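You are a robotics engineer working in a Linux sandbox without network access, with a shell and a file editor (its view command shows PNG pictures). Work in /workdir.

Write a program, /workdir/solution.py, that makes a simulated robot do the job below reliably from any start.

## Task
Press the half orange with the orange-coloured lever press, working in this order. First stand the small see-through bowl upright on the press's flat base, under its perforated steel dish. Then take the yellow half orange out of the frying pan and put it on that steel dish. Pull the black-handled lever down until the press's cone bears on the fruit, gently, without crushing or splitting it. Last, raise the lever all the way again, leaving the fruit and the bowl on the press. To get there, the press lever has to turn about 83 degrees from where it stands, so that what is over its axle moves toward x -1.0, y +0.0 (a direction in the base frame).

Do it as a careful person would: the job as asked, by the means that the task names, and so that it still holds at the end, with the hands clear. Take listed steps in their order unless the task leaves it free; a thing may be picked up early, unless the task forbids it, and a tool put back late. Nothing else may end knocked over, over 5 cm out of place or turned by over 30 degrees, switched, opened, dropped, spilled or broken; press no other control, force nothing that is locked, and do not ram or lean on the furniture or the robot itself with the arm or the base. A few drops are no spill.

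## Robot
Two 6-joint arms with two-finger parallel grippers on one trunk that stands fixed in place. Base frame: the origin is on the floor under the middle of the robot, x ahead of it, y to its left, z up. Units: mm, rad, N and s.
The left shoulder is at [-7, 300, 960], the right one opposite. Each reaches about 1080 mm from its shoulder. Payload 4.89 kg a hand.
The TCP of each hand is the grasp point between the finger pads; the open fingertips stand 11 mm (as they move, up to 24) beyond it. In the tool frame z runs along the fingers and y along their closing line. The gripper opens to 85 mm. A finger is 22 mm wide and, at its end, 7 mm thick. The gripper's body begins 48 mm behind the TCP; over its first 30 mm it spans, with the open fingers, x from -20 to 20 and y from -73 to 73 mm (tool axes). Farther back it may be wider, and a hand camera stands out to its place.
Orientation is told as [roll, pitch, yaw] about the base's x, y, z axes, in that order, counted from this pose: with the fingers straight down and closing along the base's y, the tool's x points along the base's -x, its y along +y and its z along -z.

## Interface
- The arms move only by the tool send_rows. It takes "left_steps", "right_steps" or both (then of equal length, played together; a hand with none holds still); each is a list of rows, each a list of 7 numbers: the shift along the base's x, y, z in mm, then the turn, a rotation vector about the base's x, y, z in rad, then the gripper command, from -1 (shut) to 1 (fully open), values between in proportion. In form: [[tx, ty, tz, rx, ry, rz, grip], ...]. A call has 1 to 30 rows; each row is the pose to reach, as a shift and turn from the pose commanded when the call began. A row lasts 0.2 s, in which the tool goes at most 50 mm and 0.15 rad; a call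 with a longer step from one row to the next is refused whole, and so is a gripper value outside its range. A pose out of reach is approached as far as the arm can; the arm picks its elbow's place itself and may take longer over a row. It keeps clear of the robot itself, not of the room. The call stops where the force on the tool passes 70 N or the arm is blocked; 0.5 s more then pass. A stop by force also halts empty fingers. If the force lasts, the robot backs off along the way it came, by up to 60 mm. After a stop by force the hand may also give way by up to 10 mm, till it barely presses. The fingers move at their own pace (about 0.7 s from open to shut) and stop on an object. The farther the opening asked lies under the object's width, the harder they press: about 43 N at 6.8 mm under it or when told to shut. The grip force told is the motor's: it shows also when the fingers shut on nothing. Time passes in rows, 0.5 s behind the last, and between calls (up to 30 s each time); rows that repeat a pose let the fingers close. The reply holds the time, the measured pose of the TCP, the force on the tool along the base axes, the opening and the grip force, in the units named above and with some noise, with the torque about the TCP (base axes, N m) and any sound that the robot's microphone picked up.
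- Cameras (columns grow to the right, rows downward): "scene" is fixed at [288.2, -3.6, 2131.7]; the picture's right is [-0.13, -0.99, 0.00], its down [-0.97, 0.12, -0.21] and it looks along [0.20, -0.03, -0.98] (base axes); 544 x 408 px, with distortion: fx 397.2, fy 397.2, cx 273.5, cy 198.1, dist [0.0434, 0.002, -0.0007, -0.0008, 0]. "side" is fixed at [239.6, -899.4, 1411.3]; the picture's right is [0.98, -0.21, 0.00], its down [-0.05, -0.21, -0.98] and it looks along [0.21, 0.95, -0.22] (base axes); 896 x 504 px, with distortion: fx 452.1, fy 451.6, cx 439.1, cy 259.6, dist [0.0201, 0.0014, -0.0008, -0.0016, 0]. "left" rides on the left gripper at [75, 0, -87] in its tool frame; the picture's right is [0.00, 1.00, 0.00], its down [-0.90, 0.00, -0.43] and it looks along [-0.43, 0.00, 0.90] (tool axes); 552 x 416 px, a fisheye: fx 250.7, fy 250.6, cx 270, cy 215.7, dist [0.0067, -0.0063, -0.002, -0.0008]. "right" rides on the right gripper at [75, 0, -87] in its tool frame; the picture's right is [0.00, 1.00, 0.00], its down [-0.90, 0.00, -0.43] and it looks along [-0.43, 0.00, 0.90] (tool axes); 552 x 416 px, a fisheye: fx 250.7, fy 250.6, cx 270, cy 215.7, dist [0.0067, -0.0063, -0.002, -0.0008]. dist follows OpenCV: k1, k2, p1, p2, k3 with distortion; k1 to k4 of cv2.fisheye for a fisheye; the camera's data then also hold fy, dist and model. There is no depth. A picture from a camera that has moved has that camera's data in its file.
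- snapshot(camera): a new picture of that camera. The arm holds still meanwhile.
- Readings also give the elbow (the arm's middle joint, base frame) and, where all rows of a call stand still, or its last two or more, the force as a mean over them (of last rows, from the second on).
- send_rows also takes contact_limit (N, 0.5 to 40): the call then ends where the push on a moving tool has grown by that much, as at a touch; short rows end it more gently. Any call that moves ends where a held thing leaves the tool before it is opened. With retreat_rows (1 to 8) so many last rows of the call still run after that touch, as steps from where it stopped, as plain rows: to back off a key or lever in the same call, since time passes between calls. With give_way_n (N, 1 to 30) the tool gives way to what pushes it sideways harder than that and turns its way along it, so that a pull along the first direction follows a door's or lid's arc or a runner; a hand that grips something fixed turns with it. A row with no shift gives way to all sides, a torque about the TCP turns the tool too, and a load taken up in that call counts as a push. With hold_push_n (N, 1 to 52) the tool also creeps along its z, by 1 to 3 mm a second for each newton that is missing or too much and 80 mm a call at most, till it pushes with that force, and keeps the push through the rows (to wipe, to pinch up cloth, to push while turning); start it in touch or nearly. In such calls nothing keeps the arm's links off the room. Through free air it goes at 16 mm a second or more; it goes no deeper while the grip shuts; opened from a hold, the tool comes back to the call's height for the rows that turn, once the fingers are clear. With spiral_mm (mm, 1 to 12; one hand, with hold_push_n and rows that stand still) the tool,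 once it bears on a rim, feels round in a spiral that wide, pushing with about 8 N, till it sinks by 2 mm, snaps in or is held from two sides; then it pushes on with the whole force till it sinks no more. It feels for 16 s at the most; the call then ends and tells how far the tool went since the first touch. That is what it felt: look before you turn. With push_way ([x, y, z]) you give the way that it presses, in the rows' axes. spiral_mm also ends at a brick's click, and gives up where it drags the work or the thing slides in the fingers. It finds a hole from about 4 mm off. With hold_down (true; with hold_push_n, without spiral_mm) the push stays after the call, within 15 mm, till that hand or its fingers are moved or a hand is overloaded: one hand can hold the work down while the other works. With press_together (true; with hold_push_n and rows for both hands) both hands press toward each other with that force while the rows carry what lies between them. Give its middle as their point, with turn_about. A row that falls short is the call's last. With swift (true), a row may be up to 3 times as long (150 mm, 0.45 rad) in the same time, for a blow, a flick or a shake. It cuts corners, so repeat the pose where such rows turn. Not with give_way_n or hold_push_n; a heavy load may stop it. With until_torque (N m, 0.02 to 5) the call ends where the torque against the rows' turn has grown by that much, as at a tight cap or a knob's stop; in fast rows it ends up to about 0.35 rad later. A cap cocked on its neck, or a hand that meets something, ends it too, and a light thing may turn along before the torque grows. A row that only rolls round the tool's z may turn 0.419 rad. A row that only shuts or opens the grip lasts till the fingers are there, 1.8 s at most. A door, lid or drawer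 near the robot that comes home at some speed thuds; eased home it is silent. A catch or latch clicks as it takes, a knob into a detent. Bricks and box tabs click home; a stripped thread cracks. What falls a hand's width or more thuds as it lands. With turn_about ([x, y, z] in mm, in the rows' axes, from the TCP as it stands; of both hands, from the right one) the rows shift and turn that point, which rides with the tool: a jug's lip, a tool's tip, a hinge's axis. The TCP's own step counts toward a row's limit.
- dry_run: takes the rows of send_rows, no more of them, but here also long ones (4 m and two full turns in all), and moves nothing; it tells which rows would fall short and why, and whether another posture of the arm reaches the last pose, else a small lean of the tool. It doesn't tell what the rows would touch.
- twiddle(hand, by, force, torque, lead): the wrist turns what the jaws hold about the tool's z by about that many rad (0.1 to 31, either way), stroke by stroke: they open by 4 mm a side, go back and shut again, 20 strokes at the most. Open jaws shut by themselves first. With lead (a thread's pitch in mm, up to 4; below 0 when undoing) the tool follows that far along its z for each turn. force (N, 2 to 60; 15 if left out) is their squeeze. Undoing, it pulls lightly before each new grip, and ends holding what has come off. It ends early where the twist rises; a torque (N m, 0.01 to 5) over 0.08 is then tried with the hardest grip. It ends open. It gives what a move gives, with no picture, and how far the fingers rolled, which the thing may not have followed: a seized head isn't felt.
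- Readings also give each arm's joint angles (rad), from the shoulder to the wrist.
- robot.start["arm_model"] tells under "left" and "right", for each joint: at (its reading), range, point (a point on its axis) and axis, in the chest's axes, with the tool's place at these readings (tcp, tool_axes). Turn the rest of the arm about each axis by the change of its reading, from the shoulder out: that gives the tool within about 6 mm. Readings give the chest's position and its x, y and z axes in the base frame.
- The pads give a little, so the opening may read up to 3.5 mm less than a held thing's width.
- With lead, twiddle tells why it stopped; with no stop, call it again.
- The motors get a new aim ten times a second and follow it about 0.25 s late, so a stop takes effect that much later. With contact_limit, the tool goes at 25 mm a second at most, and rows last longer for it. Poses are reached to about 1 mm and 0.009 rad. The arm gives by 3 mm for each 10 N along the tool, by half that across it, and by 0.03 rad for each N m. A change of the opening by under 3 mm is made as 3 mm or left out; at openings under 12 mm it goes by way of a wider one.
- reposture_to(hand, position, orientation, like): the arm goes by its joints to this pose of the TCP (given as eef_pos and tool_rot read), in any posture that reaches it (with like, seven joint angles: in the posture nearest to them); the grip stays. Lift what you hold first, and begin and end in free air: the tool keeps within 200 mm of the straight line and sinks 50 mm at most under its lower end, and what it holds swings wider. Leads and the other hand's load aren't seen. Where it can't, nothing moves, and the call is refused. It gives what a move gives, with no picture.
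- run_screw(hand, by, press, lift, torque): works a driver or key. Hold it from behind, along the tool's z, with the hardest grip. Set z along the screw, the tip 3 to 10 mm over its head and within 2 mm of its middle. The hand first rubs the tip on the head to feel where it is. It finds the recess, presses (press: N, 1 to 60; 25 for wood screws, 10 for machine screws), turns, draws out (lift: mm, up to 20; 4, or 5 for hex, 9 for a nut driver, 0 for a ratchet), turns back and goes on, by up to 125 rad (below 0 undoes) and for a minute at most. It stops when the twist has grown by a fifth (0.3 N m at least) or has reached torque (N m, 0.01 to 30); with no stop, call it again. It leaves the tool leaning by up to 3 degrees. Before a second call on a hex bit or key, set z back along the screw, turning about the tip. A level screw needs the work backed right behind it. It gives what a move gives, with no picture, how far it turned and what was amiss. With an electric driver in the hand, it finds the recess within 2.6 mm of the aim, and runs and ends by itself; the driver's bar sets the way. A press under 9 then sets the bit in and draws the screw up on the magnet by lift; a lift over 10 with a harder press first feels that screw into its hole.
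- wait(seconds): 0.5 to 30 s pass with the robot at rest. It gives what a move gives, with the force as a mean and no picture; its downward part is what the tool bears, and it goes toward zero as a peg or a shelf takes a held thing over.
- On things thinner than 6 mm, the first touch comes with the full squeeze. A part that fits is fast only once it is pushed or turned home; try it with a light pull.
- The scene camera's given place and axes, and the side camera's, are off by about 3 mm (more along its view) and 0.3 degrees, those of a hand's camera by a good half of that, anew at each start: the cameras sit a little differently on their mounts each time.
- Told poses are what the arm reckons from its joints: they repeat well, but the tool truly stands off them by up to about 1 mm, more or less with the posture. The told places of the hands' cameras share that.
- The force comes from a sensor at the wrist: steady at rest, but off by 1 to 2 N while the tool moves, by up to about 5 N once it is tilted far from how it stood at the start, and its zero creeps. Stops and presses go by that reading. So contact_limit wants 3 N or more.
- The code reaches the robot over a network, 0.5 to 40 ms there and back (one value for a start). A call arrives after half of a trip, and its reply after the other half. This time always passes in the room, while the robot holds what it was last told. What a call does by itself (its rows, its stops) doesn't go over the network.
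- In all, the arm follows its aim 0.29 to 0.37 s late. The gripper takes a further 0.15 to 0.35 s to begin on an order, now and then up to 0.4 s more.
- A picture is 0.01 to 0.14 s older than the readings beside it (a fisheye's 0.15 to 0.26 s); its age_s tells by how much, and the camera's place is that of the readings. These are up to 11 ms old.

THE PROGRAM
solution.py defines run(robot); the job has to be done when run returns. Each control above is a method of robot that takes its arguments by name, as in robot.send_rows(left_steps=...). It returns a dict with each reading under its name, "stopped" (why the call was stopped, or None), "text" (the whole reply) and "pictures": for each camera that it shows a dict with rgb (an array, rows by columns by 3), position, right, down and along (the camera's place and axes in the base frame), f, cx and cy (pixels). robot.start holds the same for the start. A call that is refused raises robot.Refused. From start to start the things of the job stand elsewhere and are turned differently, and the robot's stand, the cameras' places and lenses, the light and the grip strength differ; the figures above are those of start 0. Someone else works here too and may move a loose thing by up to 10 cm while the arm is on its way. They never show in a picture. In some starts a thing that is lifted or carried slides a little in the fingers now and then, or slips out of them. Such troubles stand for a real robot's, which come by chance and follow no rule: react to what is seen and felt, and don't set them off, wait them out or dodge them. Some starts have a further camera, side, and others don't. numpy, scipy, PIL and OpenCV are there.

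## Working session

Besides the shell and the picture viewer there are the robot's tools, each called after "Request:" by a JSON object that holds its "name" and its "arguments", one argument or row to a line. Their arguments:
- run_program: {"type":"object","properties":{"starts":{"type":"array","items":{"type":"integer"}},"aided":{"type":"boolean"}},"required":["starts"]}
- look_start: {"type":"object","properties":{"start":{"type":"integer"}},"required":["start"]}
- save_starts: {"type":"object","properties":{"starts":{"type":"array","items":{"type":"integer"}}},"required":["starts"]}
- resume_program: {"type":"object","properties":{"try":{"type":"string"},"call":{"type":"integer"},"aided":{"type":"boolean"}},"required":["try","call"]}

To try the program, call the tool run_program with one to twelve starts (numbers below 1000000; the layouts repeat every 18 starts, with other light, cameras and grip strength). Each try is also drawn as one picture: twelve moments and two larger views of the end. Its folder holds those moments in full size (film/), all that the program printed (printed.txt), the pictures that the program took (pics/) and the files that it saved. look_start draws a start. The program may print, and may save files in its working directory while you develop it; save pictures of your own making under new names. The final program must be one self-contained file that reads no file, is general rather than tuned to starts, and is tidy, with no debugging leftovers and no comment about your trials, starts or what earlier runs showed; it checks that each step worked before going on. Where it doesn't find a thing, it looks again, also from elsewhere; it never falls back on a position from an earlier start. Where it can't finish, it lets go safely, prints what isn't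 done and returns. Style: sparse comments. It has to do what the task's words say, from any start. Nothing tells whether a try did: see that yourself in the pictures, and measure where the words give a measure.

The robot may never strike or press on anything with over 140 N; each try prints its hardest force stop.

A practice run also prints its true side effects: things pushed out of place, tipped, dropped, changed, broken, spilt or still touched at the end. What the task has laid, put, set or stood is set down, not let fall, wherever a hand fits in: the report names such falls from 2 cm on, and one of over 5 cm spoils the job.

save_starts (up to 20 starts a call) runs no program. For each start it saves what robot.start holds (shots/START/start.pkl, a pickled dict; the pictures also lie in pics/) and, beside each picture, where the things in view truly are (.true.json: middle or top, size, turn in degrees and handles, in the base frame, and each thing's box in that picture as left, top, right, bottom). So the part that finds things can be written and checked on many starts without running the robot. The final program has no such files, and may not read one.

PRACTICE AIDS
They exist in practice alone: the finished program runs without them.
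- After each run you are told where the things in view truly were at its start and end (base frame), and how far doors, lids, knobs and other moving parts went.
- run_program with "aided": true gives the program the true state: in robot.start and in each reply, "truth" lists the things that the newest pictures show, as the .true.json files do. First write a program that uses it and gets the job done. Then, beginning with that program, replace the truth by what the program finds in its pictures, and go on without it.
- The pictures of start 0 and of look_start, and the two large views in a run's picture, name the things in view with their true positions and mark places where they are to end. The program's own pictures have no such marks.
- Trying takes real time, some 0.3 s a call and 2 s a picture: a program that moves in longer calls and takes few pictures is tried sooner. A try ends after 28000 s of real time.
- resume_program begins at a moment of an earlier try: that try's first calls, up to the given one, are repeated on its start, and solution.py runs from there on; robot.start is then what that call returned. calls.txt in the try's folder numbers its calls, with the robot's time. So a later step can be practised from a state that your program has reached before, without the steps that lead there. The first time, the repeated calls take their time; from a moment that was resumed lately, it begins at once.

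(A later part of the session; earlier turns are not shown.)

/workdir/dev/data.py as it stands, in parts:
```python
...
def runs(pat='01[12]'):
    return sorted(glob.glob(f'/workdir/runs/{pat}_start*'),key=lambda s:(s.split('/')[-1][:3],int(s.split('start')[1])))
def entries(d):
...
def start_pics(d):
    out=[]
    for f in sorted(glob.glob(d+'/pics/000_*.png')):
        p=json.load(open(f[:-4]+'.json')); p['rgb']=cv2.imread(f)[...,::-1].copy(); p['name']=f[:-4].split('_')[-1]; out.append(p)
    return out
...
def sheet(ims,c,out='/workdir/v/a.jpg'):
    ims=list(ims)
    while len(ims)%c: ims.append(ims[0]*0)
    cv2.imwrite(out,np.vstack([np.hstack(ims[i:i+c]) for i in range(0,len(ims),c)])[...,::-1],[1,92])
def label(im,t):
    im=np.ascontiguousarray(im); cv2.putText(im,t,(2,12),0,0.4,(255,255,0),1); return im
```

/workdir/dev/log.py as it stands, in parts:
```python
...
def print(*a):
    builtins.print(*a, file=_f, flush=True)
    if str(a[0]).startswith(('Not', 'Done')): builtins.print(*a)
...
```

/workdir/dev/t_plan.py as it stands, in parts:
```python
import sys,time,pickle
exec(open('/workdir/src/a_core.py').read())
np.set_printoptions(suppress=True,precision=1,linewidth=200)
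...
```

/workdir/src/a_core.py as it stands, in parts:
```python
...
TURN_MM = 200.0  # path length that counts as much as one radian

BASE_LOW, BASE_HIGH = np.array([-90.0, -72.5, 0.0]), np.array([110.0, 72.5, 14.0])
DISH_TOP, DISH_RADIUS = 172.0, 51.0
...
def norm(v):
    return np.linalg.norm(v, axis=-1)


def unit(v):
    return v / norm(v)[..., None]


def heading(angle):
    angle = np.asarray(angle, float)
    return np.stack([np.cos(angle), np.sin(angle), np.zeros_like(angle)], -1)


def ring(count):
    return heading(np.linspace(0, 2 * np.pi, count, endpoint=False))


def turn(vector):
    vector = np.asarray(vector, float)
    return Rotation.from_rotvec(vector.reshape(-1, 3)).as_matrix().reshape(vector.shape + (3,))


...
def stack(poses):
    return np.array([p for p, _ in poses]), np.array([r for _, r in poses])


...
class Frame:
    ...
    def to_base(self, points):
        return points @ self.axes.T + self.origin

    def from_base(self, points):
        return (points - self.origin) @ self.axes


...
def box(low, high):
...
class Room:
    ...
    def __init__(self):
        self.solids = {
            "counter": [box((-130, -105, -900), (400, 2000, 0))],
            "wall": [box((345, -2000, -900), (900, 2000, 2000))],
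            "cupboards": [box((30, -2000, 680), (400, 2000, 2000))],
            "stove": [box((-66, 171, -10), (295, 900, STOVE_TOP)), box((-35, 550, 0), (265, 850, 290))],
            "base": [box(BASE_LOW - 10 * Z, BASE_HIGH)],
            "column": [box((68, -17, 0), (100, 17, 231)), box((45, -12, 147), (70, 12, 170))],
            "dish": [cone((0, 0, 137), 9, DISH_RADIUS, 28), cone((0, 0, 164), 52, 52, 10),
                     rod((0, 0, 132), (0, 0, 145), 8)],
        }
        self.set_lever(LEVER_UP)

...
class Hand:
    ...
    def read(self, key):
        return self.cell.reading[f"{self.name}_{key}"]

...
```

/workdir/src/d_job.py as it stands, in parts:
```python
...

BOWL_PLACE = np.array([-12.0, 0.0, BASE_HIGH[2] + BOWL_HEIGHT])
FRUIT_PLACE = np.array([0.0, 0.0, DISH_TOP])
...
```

View /workdir/v/a.jpg

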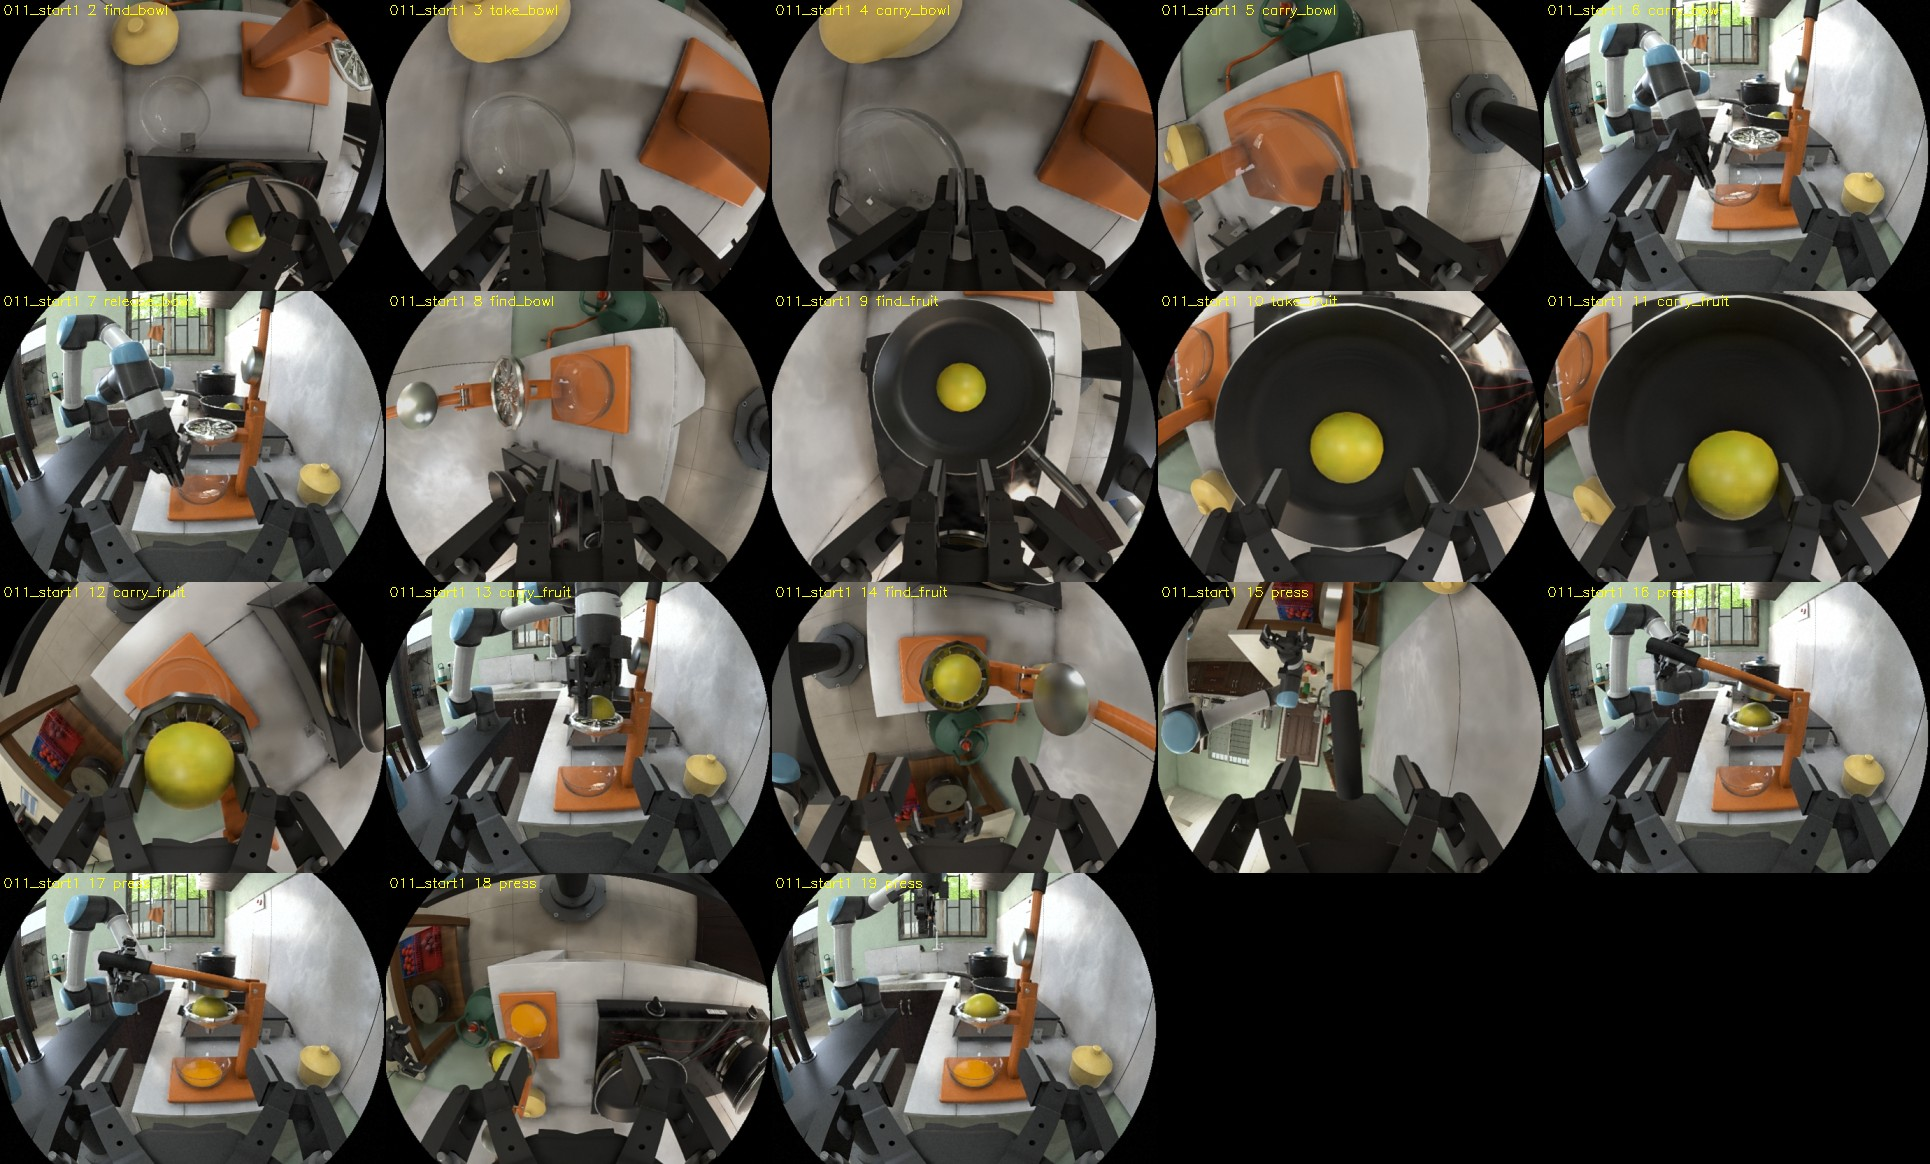

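```bash
cd /workdir && cat > src/b_view.py <<'E'


# ---------------------------------------------------------------- pictures

class View:
    """A picture and its camera, placed in a given frame."""

    def __init__(self, picture, frame):
        self.picture = picture
        self.rgb = np.float32(picture["rgb"]) / 255
        self.eye = frame.from_base(np.array(picture["position"], float))
        u, _, v = np.linalg.svd(np.array([picture[key] for key in ("right", "down", "along")], float))
        self.axes = u @ v @ frame.axes
        self.focus = np.array([picture["f"], picture.get("fy", picture["f"])])
        self.centre = np.array([picture["cx"], picture["cy"]])
        self.dist = np.r_[np.ravel(picture.get("dist", [])), np.zeros(5)]
        self.fisheye = picture.get("model") == "fisheye"

    def project(self, points):
        x, y, z = np.moveaxis((points - self.eye) @ self.axes.T, -1, 0)
        k = self.dist
        if self.fisheye:
            r = np.hypot(x, y) + 1e-9
            angle = np.minimum(np.arctan2(r, z), 1.6)
            gain = angle * np.polyval([k[3], k[2], k[1], k[0], 1], angle ** 2) / r
            u, v = x * gain, y * gain
        else:
            x, y = x / np.maximum(z, 1), y / np.maximum(z, 1)
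            r2 = np.minimum(x * x + y * y, 2)
            gain = np.polyval([k[4], k[1], k[0], 1], r2)
            u = x * gain + 2 * k[2] * x * y + k[3] * (r2 + 2 * x * x)
            v = y * gain + 2 * k[3] * x * y + k[2] * (r2 + 2 * y * y)
        return np.stack([u, v], -1) * self.focus + self.centre

    def ray(self, pixel):
        aim = pixel = np.asarray(pixel, float)
        for _ in range(5):
            flat = (aim - self.centre) / self.focus
            r = norm(flat)[..., None] + 1e-9
            way = unit(np.concatenate([flat, r / np.tan(r) if self.fisheye else r / r], -1)) @ self.axes
            aim = aim + pixel - self.project(self.eye + 1e3 * way)
        return way

    def sample(self, image, points):
        """The image's values at a two-dimensional array of points."""
        return cv2.remap(image, np.float32(self.project(points)), None, cv2.INTER_LINEAR)

    def tinted(self, hues, saturation, value):
        hsv = cv2.cvtColor(cv2.blur(self.rgb, (3, 3)), cv2.COLOR_RGB2HSV)
        return np.float32(cv2.inRange(hsv, (hues[0], saturation, value), (hues[1], 1.0, 1.0)) > 0)


def grid(low, high, step, z):
    x, y = np.meshgrid(np.arange(low[0], high[0], step), np.arange(low[1], high[1], step), indexing="ij")
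    return np.stack([x, y, np.full_like(x, z, dtype=float)], -1)


def fit_outline(views, images, outline, guess, reaches, prior=lambda x: []):
    """Moves a model until its outline lies where the images fall off from inside to outside.

    outline(parameters, eye) gives points and their outward normals across the line of sight.
    Returns the parameters and the share of the outline that lies on an edge.
    """
    for reach in reaches:
        edges = []
        for view, image in zip(views, images):
            points, normals = outline(guess, view.eye)
            pixel = norm(points - view.eye) / view.focus[0]
            steps = np.arange(-4, 4.1, 0.125) * np.maximum(reach / 2, pixel)[:, None]
            profile = view.sample(image, points[:, None] + steps[..., None] * normals[:, None])
            fall = (profile[:, :-8] - profile[:, 8:]).clip(0) * np.hanning(57) ** 0.5
            peak = (fall - 0.6 * fall.max(1, keepdims=True)).clip(0) + 1e-9
            offset = np.average(steps[:, 4:-4], 1, peak)
            sharp = fall.max(1) > 0.25 * np.percentile(fall.max(1), 80) + 0.005
            edges.append((points + offset[:, None] * normals, normals * (sharp / np.maximum(pixel, 0.7))[:, None]))

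        def misses(x):
            return np.concatenate([np.sum((outline(x, view.eye)[0] - found) * scaled, -1)
                                   for view, (found, scaled) in zip(views, edges)])

        guess = optimize.least_squares(lambda x: np.r_[misses(x), prior(x)], guess, loss="cauchy",
                                       f_scale=reach / 3, max_nfev=12).x
    sharp = np.concatenate([norm(scaled) > 0 for _, scaled in edges])
    return guess, np.mean(sharp & (np.abs(misses(guess)) < 1.2))
E
cat > src/c_see.py <<'E'


def orange(view):
    red, green, blue = np.moveaxis(view.rgb, -1, 0)
    return np.minimum(red - blue, 2 * (red - green)).clip(0)


def press_outline(place, eye):
    frame = Frame(place[:3], place[3] / TURN_MM)
    eye = frame.from_base(eye)
    points, normals = [], []
    middle, half = (BASE_HIGH + BASE_LOW) / 2, (BASE_HIGH - BASE_LOW) / 2
    for out in (X, Y, -X, -Y):
        along = np.cross(Z, out)
        facing = (eye - middle - out * half) @ out > 0
        edge = middle + (out + (-Z if facing else Z) + np.linspace(-0.85, 0.85, 20)[:, None] * along) * half
        points.append(edge)
        normals.append(unit(np.cross(edge - eye, along)))
    return frame.to_base(np.vstack(points)), np.vstack(normals) @ frame.axes.T


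def spot_press(pictures):
    """Votes for the orange base plate over places, heights and headings."""
    views = [View(picture, Frame()) for picture in pictures]
    masks = [view.tinted((12, 33), 0.42, 0.4) for view in views]
    middle, half = (BASE_HIGH + BASE_LOW) / 2, (BASE_HIGH - BASE_LOW) / 2
    cells = grid((-144, -144), (145, 145), 6, 0)
    best, most = None, 0.7
    for z in range(700, 1010, 10):
        plane = grid((150, -700), (1100, 500), 6, z + half[2])
        votes = sum(view.sample(mask, plane) for view, mask in zip(views, masks))
        for yaw in np.radians(range(-40, 41, 10)):
            beyond = (np.abs(cells @ turn(yaw * Z)) - half)[..., :2].max(-1)
            inside, around = beyond < 0, (beyond > 3) & (beyond < 27)
            score = cv2.filter2D(votes, -1, np.float32(inside / inside.sum() - around / around.sum()))
            if score.max() > most:
                most = score.max()
                best = Frame(plane.reshape(-1, 3)[score.argmax()] - turn(yaw * Z) @ middle, yaw)
    return best,most


def fit_press(pictures, frame):
    views = [View(picture, Frame()) for picture in pictures]
    place, share = fit_outline(views, [orange(view) for view in views], press_outline,
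                               np.r_[frame.origin, frame.yaw * TURN_MM], (10, 6, 3, 2))
    return Frame(place[:3], place[3] / TURN_MM), share
E
cat > /tmp/a.py <<'E'
exec(open('/workdir/dev/data.py').read())
for d in runs():
    E=entries(d); fr=E[0]['true_frame']; S={p['name']:p for p in start_pics(d)}
    t=time.time(); f,m=spot_press(S.values()); t1=time.time()-t
    g,m2=spot_press([S[k] for k in ('scene','left','right')])
    err=lambda f:np.r_[f.origin-fr.origin,np.degrees(f.yaw)]
    t=time.time(); a,s=fit_press([S[k] for k in ('scene','left','right')],g); t2=time.time()-t
    b,s2=fit_press([S['left'],S['right'],E[0]['picture'],E[1]['picture']],a)
    print(E[0]['tag'],err(f),f'{m:.2f}',err(g),f'{m2:.2f}',err(a),f'{s:.2f}',err(b),f'{s2:.2f} {t1:.1f} {t2:.1f}')
E
python3 /tmp/a.py
```

```text
011_1:0 [ 6. -2.  0.  0.] 2.94 [ 6. -2.  0.  0.] 2.14 [ 6.3 -2.2  0.5  0.3] 0.70 [ 5.9 -1.   1.6  0.6] 0.62 0.8 0.1
011_2:0 [ 0.  0. 10.  0.] 2.20 [  6.  -6. -10.   0.] 2.08 [ 4.9 -3.6  2.9 -0.1] 0.68 [ 4.9 -0.6  2.6  0.4] 0.72 0.7 0.1
011_3:0 [ 2. -2.  0.  0.] 2.82 [ 2. -2.  0.  0.] 2.02 [ 2.9 -0.6  0.7 -0.2] 0.78 [ 6.1 -0.1  1.7 -0.1] 0.67 0.7 0.1
011_4:0 [-2. -2. 10.  0.] 2.43 [  4.  -2. -10.   0.] 1.65 [ 2.8 -4.9 -5.2 -0.2] 0.56 [ 3.8 -2.4  1.5  0.1] 0.67 0.7 0.1
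011_5:0 [-2.  4.  0.  0.] 2.56 [  4.  -2. -20.   0.] 1.78 [ 1.8 -1.  -3.6  0.6] 0.69 [ 2.7 -1.3  1.8  0.1] 0.53 0.7 0.1
011_6:0 [ 2. -2.  0.  0.] 2.57 [ 2. -2.  0.  0.] 1.87 [ 10.   -5.4 -15.1  -0.2] 0.76 [ 5.1 -3.  -4.4  0.3] 0.60 0.7 0.1
012_7:0 [ 2. -4.  0.  0.] 3.12 [ 2. -4.  0.  0.] 2.22 [ 5.  -4.5 -1.1  0.4] 0.68 [ 4.3 -1.1 -0.2  0.1] 0.74 0.6 0.1
012_8:0 [10. -2.  0.  0.] 2.72 [ 10.  -2. -10.   0.] 1.92 [ 5.4 -2.8 -6.5 -0.1] 0.62 [ 3.9 -0.3  3.  -0.2] 0.58 0.6 0.1
012_9:0 [6. 0. 0. 0.] 2.87 [  6.   0. -10.   0.] 2.11 [  9.1  -1.  -13.9   0.1] 0.78 [ 4.4  3.9  0.4 -0.1] 0.55 0.6 0.1
012_10:0 [-2.  0. 10.  0.] 2.55 [  4.  -6. -10.   0.] 1.78 [ 6.1 -3.7 -3.7 -0.5] 0.61 [ 6.  -1.8 -1.6  0. ] 0.71 0.6 0.1
012_11:0 [-2.  0.  0.  0.] 2.64 [-8.  0. 10.  0.] 1.81 [ 2.2 -1.6  4.6 -0. ] 0.50 [ 4.1 -2.2 -1.6  0.5] 0.74 0.6 0.1
012_12:0 [2. 2. 0. 0.] 2.92 [2. 2. 0. 0.] 2.04 [3.6 0.2 1.6 0.3] 0.76 [4.7 0.4 0.9 0.4] 0.71 0.6 0.1
012_13:0 [6. 0. 0. 0.] 2.94 [  6.  -6. -10.   0.] 2.12 [ 4.3 -2.4 -1.5 -0.4] 0.75 [ 5.4  0.6 -0.7  0.2] 0.65 0.6 0.1
012_14:0 [2. 0. 0. 0.] 2.73 [2. 0. 0. 0.] 1.89 [ 5.2 -1.1 -4.5 -0.3] 0.67 [ 4.5  0.2 -0.1 -0. ] 0.71 0.6 0.1
012_15:0 [4. 6. 0. 0.] 2.97 [4. 6. 0. 0.] 2.15 [5.2 2.8 4.3 0.3] 0.60 [6.7 0.9 0.3 0.4] 0.68 0.6 0.1
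012_16:0 [4. 0. 0. 0.] 2.99 [ 4. -6.  0.  0.] 2.18 [ 4.5 -3.4  2.9 -0.1] 0.73 [ 5.1 -1.   2.7  0.1] 0.63 0.6 0.1
012_17:0 [4. 0. 0. 0.] 3.06 [  4.   0. -10.   0.] 2.28 [ 6.3  1.2 -7.8 -0. ] 0.77 [ 3.7  3.3 -1.9 -0.1] 0.68 0.6 0.1
012_21:0 [2. 4. 0. 0.] 2.71 [  2.  -2. -10.   0.] 1.91 [ 5.1 -0.2 -7.5  1. ] 0.50 [ 4.4  0.9 -2.1  0.2] 0.67 0.6 0.2
```

```bash
cd /workdir && cat > /tmp/a.py <<'E'
exec(open('/workdir/dev/data.py').read())
acc={}
def plane(v,ax,val,r0,r1):
    o=[i for i in range(3) if i!=ax]; A,B=np.meshgrid(np.arange(*r0),np.arange(*r1)); P=np.zeros(A.shape+(3,)); P[...,ax]=val; P[...,o[0]]=A; P[...,o[1]]=B
    return v.sample(v.rgb,P)
for d in runs():
    E=entries(d); fr=E[0]['true_frame']; S={p['name']:View(p,fr) for p in start_pics(d)}
    for k,v,a in (('R0',S['right'],(2,14,(-130,150,.5),(140,-140,-.5))),('L1',E[1]['view'],(2,14,(-130,150,.5),(140,-140,-.5))),('R1',E[0]['view'],(2,14,(-130,150,.5),(140,-140,-.5))),('L2',E[2]['view'],(2,14,(-130,150,.5),(140,-140,-.5))),
                  ('R1y',E[0]['view'],(1,-72,(-130,150,.5),(140,-140,-.5))),('R1c',E[0]['view'],(1,-16,(-130,150,.5),(270,-10,-.5)))):
        acc.setdefault(k,[]).append(plane(v,*a))
ims=[]
for k,a in acc.items():
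    im=np.uint8(np.mean(a,0)*255)
    for g in range(0,560,20): im[g,::4]=(0,255,0) if (g-80)%200 else (0,0,255); im[::4,g]=(0,255,0) if (g-60)%200 else (0,0,255)
    ims.append(label(im,k))
sheet(ims,3)
E
python3 /tmp/a.py
```

```text
(no output)
```

View /workdir/v/a.jpg

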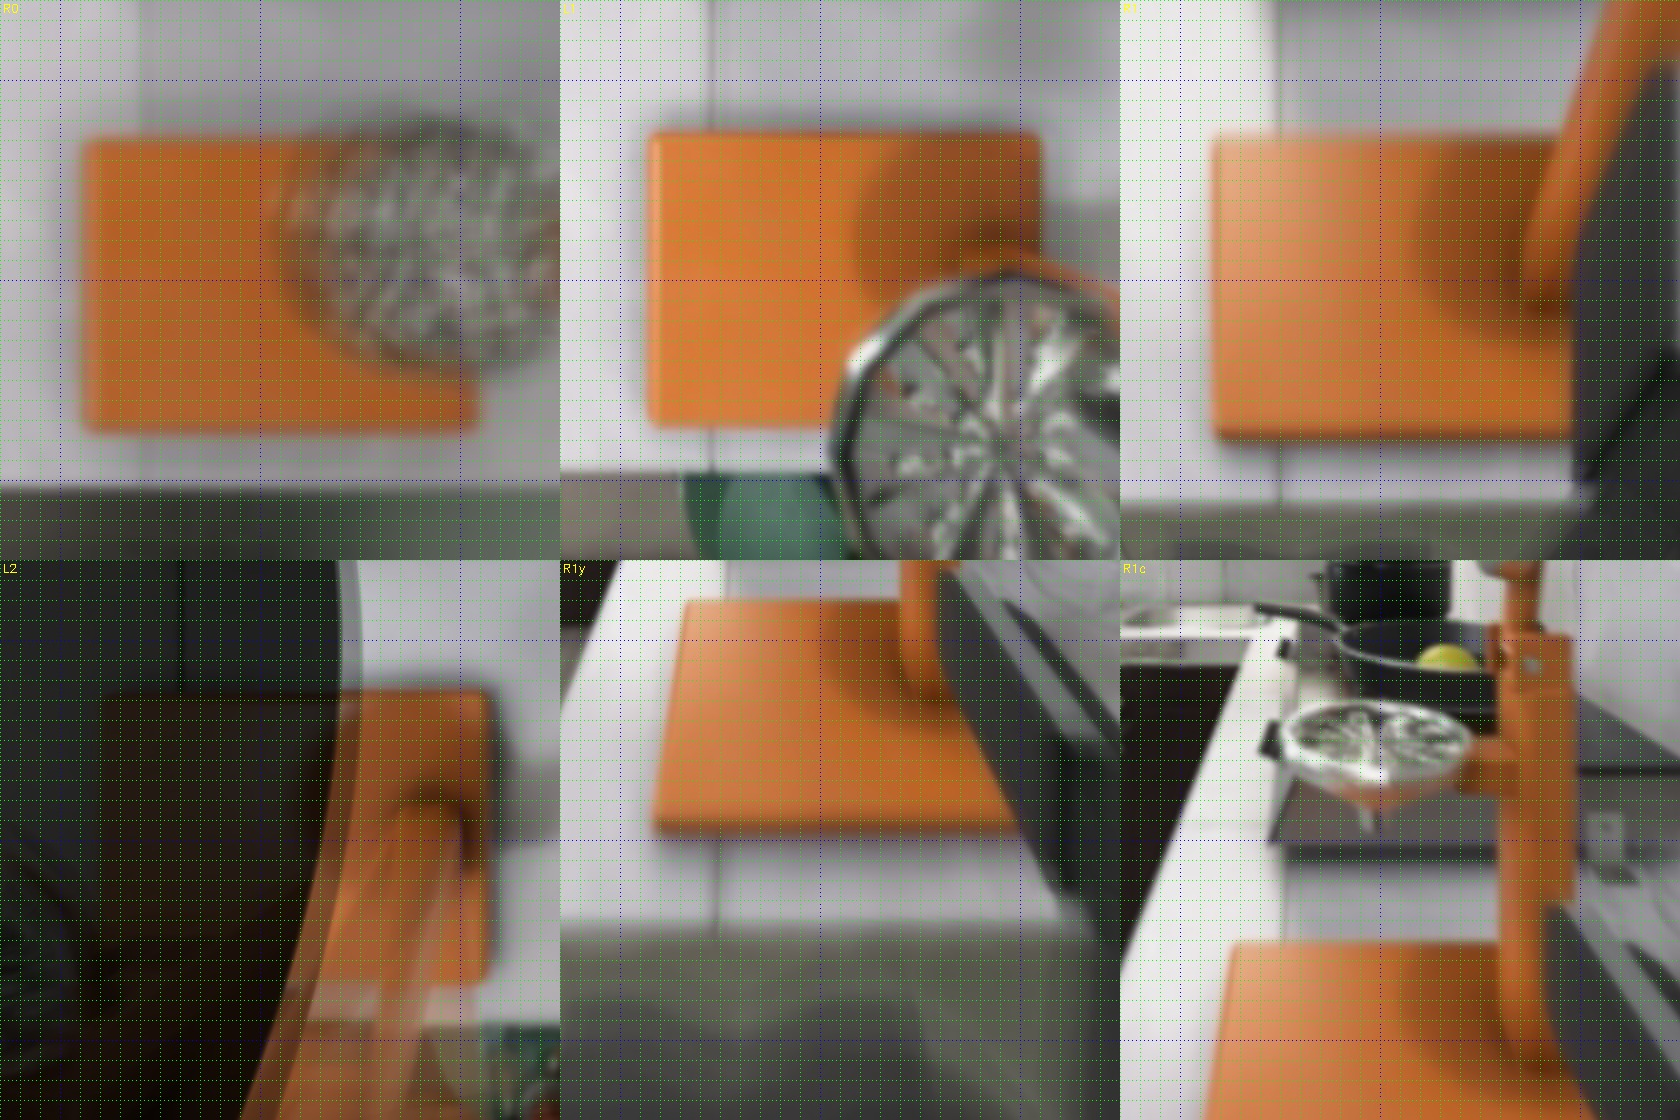

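```bash
cd /workdir && cat > /tmp/a.py <<'E'
exec(open('/workdir/dev/data.py').read())
def orange(view):
    red, green, blue = np.moveaxis(view.rgb, -1, 0)
    return np.minimum(red - blue, 2 * (red - green)).clip(0)/(red+K)
def outl(x,eye):
    lo=np.array([x[0],-x[2],x[3]]); hi=np.array([x[1],x[2],x[4]])
    points, normals = [], []
    middle, half = (hi+lo) / 2, (hi-lo) / 2
    for out in (X, Y, -X, -Y):
        along = np.cross(Z, out)
        facing = (eye - middle - out * half) @ out > 0
        edge = middle + (out + (-Z if facing else Z) + np.linspace(-0.85, 0.85, 20)[:, None] * along) * half
        points.append(edge); normals.append(unit(np.cross(edge - eye, along)))
    return np.vstack(points), np.vstack(normals)
D=[(entries(d),{p['name']:p for p in start_pics(d)}) for d in runs()]
for K in (0.1,0.4,100):
    V=[]
    for E,S in D: V+=[E[0]['view'],E[1]['view'],E[2]['view'],View(S['right'],E[0]['true_frame']),View(S['left'],E[0]['true_frame'])]
    x,s=fit_outline(V,[orange(v)*(1+K) for v in V],outl,np.array([-84,110,72.5,0,14.]),(3,2)); print(K,x,s)
    BASE_LOW=np.array([x[0],-x[2],x[3]]); BASE_HIGH=np.array([x[1],x[2],x[4]])
    R=[]
    for E,S in D:
        fr=E[0]['true_frame']; V=[View(p,Frame()) for p in (S['left'],S['right'],E[0]['picture'],E[1]['picture'],E[2]['picture'])]
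        r=[]
        for n in (4,5):
            p,s=fit_outline(V[:n],[orange(v)*(1+K) for v in V],press_outline,np.r_[fr.origin+(4,-3,8),0.],(10,6,3,2)); r+=[*(p[:3]-fr.origin),np.degrees(p[3]/200),s]
        R.append(r)
    print(np.mean(R,0),np.std(R,0),np.abs(R).max(0),sep='\n')
E
python3 /tmp/a.py
```

```text
0.1 [-85.7 112.9  73.8   4.8  11.4] 0.6408333333333334
[-0.5 -0.4  0.7  0.   0.7 -0.  -0.2  0.4  0.1  0.7]
[1.  1.6 2.2 0.2 0.  1.  1.5 2.1 0.1 0.1]
[2.9 3.1 5.1 0.5 0.8 2.3 3.3 4.8 0.3 0.8]
0.4 [-85.6 112.9  73.7   4.9  11.5] 0.6443055555555556
[-0.5 -0.4  0.7  0.   0.7 -0.  -0.3  0.4  0.1  0.7]
[1.  1.6 2.2 0.2 0.  1.  1.5 2.1 0.1 0.1]
[2.9 3.1 5.1 0.5 0.8 2.2 3.2 4.8 0.3 0.8]
100 [-85.4 112.6  73.4   5.2  11.9] 0.64625
[-0.4 -0.4  0.9  0.1  0.7  0.  -0.3  0.5  0.1  0.7]
[1.  1.6 2.1 0.2 0.  1.  1.5 2.1 0.1 0.1]
[2.7 3.2 5.1 0.6 0.8 2.1 3.2 4.8 0.4 0.8]
```

```bash
cd /workdir && python3 - <<'E'
import re
s=open('src/a_core.py').read()
s=s.replace("BASE_LOW, BASE_HIGH = np.array([-90.0, -72.5, 0.0]), np.array([110.0, 72.5, 14.0])","BASE_MIDDLE, BASE_HALF, BASE_TOP = np.array([13.5, 0.0, 8.3]), np.array([99.0, 73.5, 3.3]), 14.0")
s=s.replace('box(BASE_LOW - 10 * Z, BASE_HIGH)','box((-86, -74, -10), (113, 74, BASE_TOP))')
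open('src/a_core.py','w').write(s)
s=open('src/c_see.py').read()
s=s.replace("    middle, half = (BASE_HIGH + BASE_LOW) / 2, (BASE_HIGH - BASE_LOW) / 2\n","").replace("middle","BASE_MIDDLE").replace("half","BASE_HALF").replace("z + BASE_HALF[2]","z + BASE_MIDDLE[2]").replace("return best,most","return best")
open('src/c_see.py','w').write(s)
s=open('src/d_job.py').read().replace("BASE_HIGH[2]","BASE_TOP"); open('src/d_job.py','w').write(s)
E
cat > /tmp/a.py <<'E'
exec(open('/workdir/dev/data.py').read())
G={}
for d in runs():
    for e in entries(d):
        if e['bowl'] is None or e['btilt']>2 or e['who'] in('carry_bowl','release_bowl'): continue
        v=e['view']; b=e['bowl']; w=v.eye-b; rise=np.degrees(np.arctan2(w[2],norm(w[:2]))); on=b[2]>55
        if e['who'] not in('find_bowl','take_bowl','survey') and not (e['camera']=='right' and e['who']=='carry_fruit'): continue
        G.setdefault((e['camera'],e['who'],on),[]).append((e,rise,norm(w)))
ims=[]
for k,L in G.items():
    print(k,len(L),np.round([l[1] for l in L]),np.round([l[2] for l in L][:3]))
    if len(L)<5: continue
    P=[]
    for e,_,_ in L:
        v=e['view']; b=e['bowl']; az=np.arctan2(*(v.eye-b)[1::-1]); g=np.log(v.rgb.mean(-1)+.03)
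        p=v.sample(g,b+np.arange(30,90,.25)[:,None,None]*heading(az+np.linspace(-np.pi,np.pi,360))); p-=ndimage.gaussian_filter1d(p,16,0); P.append(p)
    row=[]
    for p in (np.median(P,0),P[0],P[3],P[-1]):
        im=cv2.cvtColor(np.uint8(np.clip(128+900*p,0,255)),cv2.COLOR_GRAY2RGB); im[124,::6]=(255,0,0); row.append(label(im,str(k)))
    ims+=row
sheet(ims,4)
E
python3 /tmp/a.py
```

```text
('right', 'survey', np.False_) 18 [26. 26. 27. 25. 25. 26. 26. 27. 27. 26. 26. 26. 26. 26. 26. 26. 26. 27.] [547. 551. 543.]
('left', 'survey', np.False_) 18 [44. 43. 44. 40. 40. 43. 44. 44. 46. 43. 43. 41. 41. 41. 41. 41. 41. 44.] [494. 497. 487.]
('left', 'find_bowl', np.False_) 19 [78. 58. 72. 61. 61. 68. 81. 70. 62. 69. 68. 74. 53. 64. 53. 53. 53. 72. 85.] [295. 297. 292.]
('left', 'take_bowl', np.False_) 21 [52. 54. 52. 49. 49. 54. 52. 71. 52. 57. 52. 52. 49. 49. 49. 50. 49. 49. 65. 54. 52.] [174. 175. 174.]
('left', 'find_bowl', np.True_) 19 [45. 45. 45. 45. 45. 69. 45. 45. 45. 45. 45. 45. 45. 45. 45. 45. 45. 45. 45.] [291. 290. 291.]
('right', 'carry_fruit', np.True_) 21 [37. 37. 37. 37. 37. 37. 37. 37. 37. 37. 37. 37. 37. 37. 37. 37. 37. 37. 37. 37. 37.] [381. 380. 381.]
('left', 'take_bowl', np.True_) 1 [53.] [178.]
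```

View /workdir/v/a.jpg

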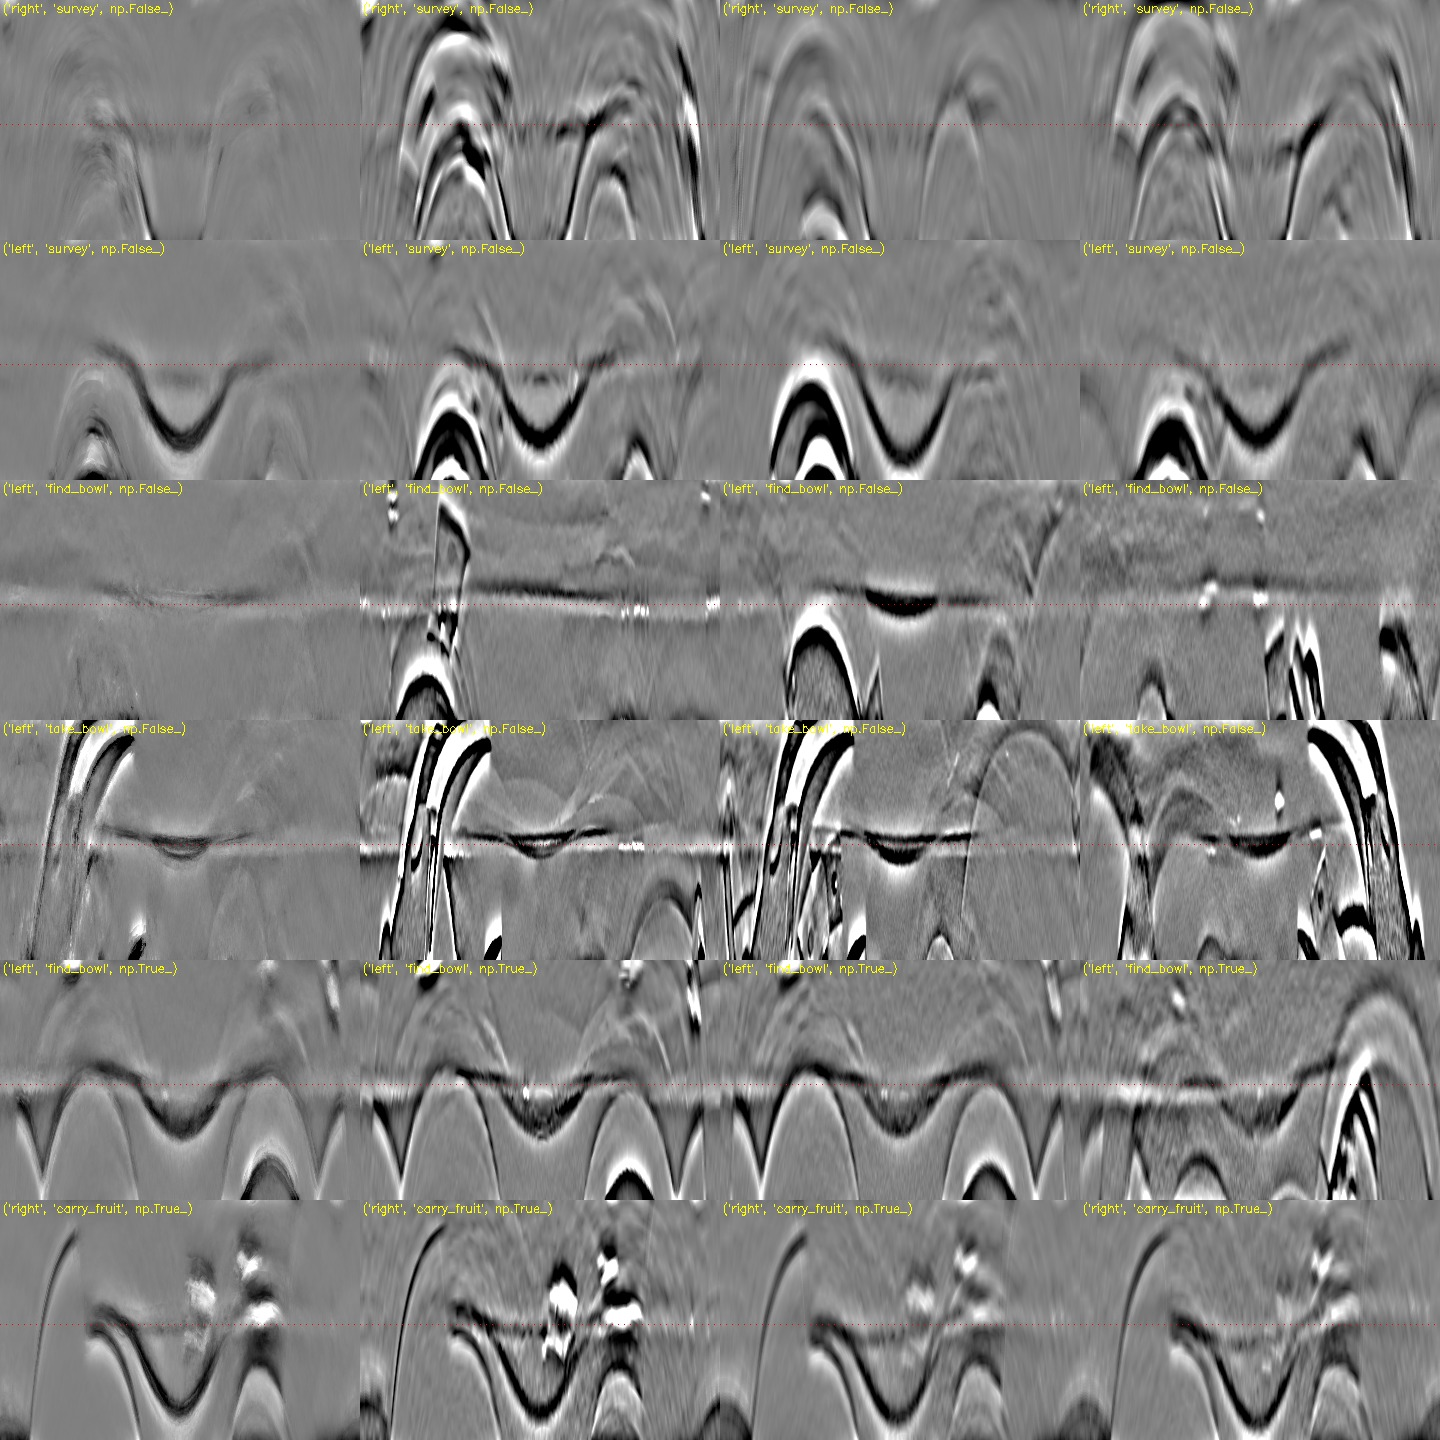

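```bash
cd /workdir && cat >> src/c_see.py <<'E'


def ridges(view, middle, reach):
    """Strength of thin dark and bright lines on a level plane, for each direction across them."""
    plane = grid(middle - reach, middle + reach, 1.0, middle[2])
    flat = view.sample(np.log(view.rgb.mean(-1) + 0.04), plane)
    cells = grid((-10, -10), (11, 11), 1, 0)
    dark, bright = [], []
    for way in ring(2 * LINE_WAYS)[:LINE_WAYS]:
        kernel = np.exp(-(cells @ way / 1.3) ** 2 - (cells @ np.cross(Z, way) / 6) ** 2)
        line = cv2.filter2D(flat, -1, np.float32(kernel / kernel.sum()))
        sides = [cv2.warpAffine(line, np.c_[np.eye(2), shift * way[1::-1]], line.shape[::-1]) for shift in (-4.5, 4.5)]
        dark.append(np.minimum(*sides) - line)
        bright.append(line - np.maximum(*sides))
    return plane[0, 0], dark, bright

LINE_WAYS=24
BOWL_BODY=[(58.,2.),(56,17),(50,30),(38,42)]
LIP=61.5
SAT=0.03
def bowl_scores(view, lines, rims):
    """The clear bowl shows as a dark line round its near wall and a bright one along its far lip."""
    corner, dark, bright = lines
    toward = (view.eye - rims) * (1, 1, 0)
    height = view.eye[2] - corner[2]
    radius, depth = np.transpose(BOWL_BODY)
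    shrink = height / (height + depth)
    score = 0
    for k, way in enumerate(ring(2 * LINE_WAYS)):
        ring_ = np.argmax((toward @ way)[..., None] * (1 - shrink) + radius * shrink, -1)
        wall = rims + toward * (1 - shrink[ring_, None]) + (radius * shrink)[ring_, None] * way
        near = np.clip(0.75 + 1.5 * unit(toward) @ way, 0, 1)
        for image, points, weight in ((dark, wall, near), (bright, rims + LIP * way, 1 - near)):
            found = cv2.remap(image[k % LINE_WAYS], np.float32((points - corner)[..., 1::-1]), None, cv2.INTER_LINEAR)
            score = score + weight * np.tanh(found.clip(0) / SAT)
    return score / (2 * LINE_WAYS)
E
cat > dev/bowl_data.py <<'E'
exec(open('/workdir/dev/data.py').read())
def bowl_set(pats=('01[12]',)):
    out=[]
    for pat in pats:
      for d in runs(pat):
        for e in entries(d):
            if e['bowl'] is None or e['btilt']>2 or e['who'] in('carry_bowl','release_bowl'): continue
            if e['who'] not in('find_bowl','take_bowl','survey') and not (e['camera']=='right' and e['who']=='carry_fruit'): continue
            if e['camera']=='right' and e['who']=='survey': continue
            e['kind']=(e['camera'],e['who'],bool(e['bowl'][2]>55)); e['bowl'][2]=61 if e['kind'][2] else 47; out.append(e)
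    return out
E
cat > /tmp/a.py <<'E'
exec(open('/workdir/dev/bowl_data.py').read())
S=bowl_set()
for e in S: e['lines']=ridges(e['view'],e['bowl'],110)
def ev(show=False):
    R={}
    for e in S:
        g=grid(e['bowl']-6,e['bowl']+6.1,1,e['bowl'][2]); s=bowl_scores(e['view'],e['lines'],g); b=g.reshape(-1,3)[s.argmax()]-e['bowl']; w=unit((e['view'].eye-e['bowl'])*(1,1,0))
        R.setdefault(e['kind'],[]).append([b@w,b@np.cross(Z,w),s.max()*100])
    if show:
        for k,r in R.items(): print(k,np.mean(r,0),np.std(r,0),np.min(r,0)[2])
    return np.mean([np.mean(r,0)[2] for r in R.values() if len(r)>3])
t=time.time(); best=ev(True); print(best,time.time()-t)
x=np.array([58.,56,50,38,61.5])
for step in (2,1,.5):
  for i in range(5):
    for sg in (1,-1):
        while True:
            y=x.copy(); y[i]+=sg*step; BOWL_BODY=list(zip(y[:4],(2,17,30,42))); LIP=y[4]; v=ev()
            if v>best: best,x=v,y
            else: break
  print(x,best)
BOWL_BODY=list(zip(x[:4],(2,17,30,42))); LIP=x[4]; ev(True)
E
python3 /tmp/a.py
```

```text
('left', 'survey', False) [ 4.4  1.  44.8] [1.3 1.9 6. ] 28.665476166143872
('left', 'find_bowl', False) [ 1.7  0.7 57. ] [2.5 1.2 9.7] 28.689389996648668
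('left', 'take_bowl', False) [ 1.3  0.1 43.7] [1.6 1.7 9.6] 18.611287304203195
('left', 'find_bowl', True) [ 2.3  0.1 63. ] [2.2 1.3 9. ] 40.071298046702815
('right', 'carry_fruit', True) [ 2.6 -0.4 41.7] [2.5 2.4 4.7] 25.241853379724745
('left', 'take_bowl', True) [-0.2 -1.  40.6] [0. 0. 0.] 40.58194404339333
50.03433889033728 0.31011223793029785
[56.  52.  50.  40.  61.5] 54.60127436212987
[56.  53.  51.  41.  60.5] 55.193042804976315
[56.5 53.  51.  41.5 61. ] 55.76879318655095
('left', 'survey', False) [ 4.4  0.9 47.6] [1.3 1.8 2.3] 43.06032957569699
('left', 'find_bowl', False) [ 2.6  0.4 61.9] [2.  1.1 9.7] 34.613976240598056
('left', 'take_bowl', False) [ 2.6  0.7 47.2] [ 1.5  1.7 10.8] 22.196030489655374
('left', 'find_bowl', True) [ 2.1  0.1 71.1] [2.3 1.1 7.6] 48.81690042124524
('right', 'carry_fruit', True) [ 1.1 -2.1 51.1] [2.7 1.6 3.4] 44.67488926384301
('left', 'take_bowl', True) [ 0.   0.  52.2] [0. 0. 0.] 52.18236596358455
```

```bash
cd /workdir && python3 - <<'E'
s=open('src/c_see.py').read()
s=s.replace("(bright, rims + LIP * way, 1 - near)","(bright, rims + (toward * LD + LIP * way * height) / (height + LD), 1 - near)").replace("LIP=61.5","LIP=61.5;LD=1")
open('src/c_see.py','w').write(s)
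E
cat > /tmp/a.py <<'E'
exec(open('/workdir/dev/bowl_data.py').read())
S=bowl_set()
for e in S: e['lines']=ridges(e['view'],e['bowl'],110)
def ev(show=False):
    R={}
    for e in S:
        g=grid(e['bowl']-7,e['bowl']+7.1,1,e['bowl'][2]); s=bowl_scores(e['view'],e['lines'],g); w=np.exp((s-s.max())/.02); b=(g*w[...,None]).sum((0,1))/w.sum()-e['bowl']; w=unit((e['view'].eye-e['bowl'])*(1,1,0))
        R.setdefault(e['kind'],[]).append([b@w,b@np.cross(Z,w),s.max()*100])
    if show:
        for k,r in R.items(): print(k,np.mean(r,0),np.std(r,0),np.min(r,0)[2])
    return np.mean([np.mean(r,0)[2]-.5*np.mean(r,0)[0]**2 for r in R.values() if len(r)>3])
def put(y):
    global BOWL_BODY,LIP,LD
    BOWL_BODY=list(zip(y[:4],y[4:8])); LIP,LD=y[8:]
x=np.array([56.5,53,51,41.5,5,19,32,44,61,3]); put(x); best=ev(True)
for step in (2,1,1,.5):
  for i in range(10):
    for sg in (1,-1):
        while True:
            y=x.copy(); y[i]+=sg*step; put(y); v=ev()
            if v>best: best,x=v,y
            else: break
  print(x,best)
put(x); ev(True)
E
python3 /tmp/a.py
```

```text
('left', 'survey', False) [ 2.8  1.1 46.2] [1.3 1.7 2.2] 42.234678172881424
('left', 'find_bowl', False) [ 1.3  0.6 56.9] [ 1.7  1.3 10.5] 35.740480441522706
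('left', 'take_bowl', False) [ 1.1  1.5 44.1] [1.3 1.5 9.1] 23.796372783304285
('left', 'find_bowl', True) [-0.5  0.4 69.6] [2.2 1.4 7.7] 49.90280652873161
('right', 'carry_fruit', True) [-0.7 -1.7 52.8] [2.8 1.5 2.7] 47.91924203947233
('left', 'take_bowl', True) [-2.5  1.1 50.8] [0. 0. 0.] 50.753724887533835
[56.5 53.  53.  39.5  7.  19.  30.  46.  61.   1. ] 53.91068607138152
[57.5 53.  53.  39.5  8.  19.  30.  46.  60.   1. ] 55.180083300473974
[57.5 53.  53.  39.5  7.  19.  30.  46.  60.   1. ] 55.2056597428651
[57.5 53.  53.  39.5  7.  19.  30.  46.  60.   1. ] 55.2056597428651
('left', 'survey', False) [ 1.9  1.1 48.4] [1.4 1.7 2.2] 44.31675681002882
('left', 'find_bowl', False) [ 0.6  0.5 61.7] [1.8 1.2 9.4] 34.407897189941124
('left', 'take_bowl', False) [ 0.3  1.  46.8] [ 1.4  1.4 10.2] 23.39483447556716
('left', 'find_bowl', True) [-0.3  0.3 72.4] [2.3 1.2 7.2] 55.228090197946365
('right', 'carry_fruit', True) [-1.2 -1.1 49.5] [2.9 1.8 2.5] 45.409524332293785
('left', 'take_bowl', True) [-2.3  0.7 50.7] [0. 0. 0.] 50.70467201956086
```

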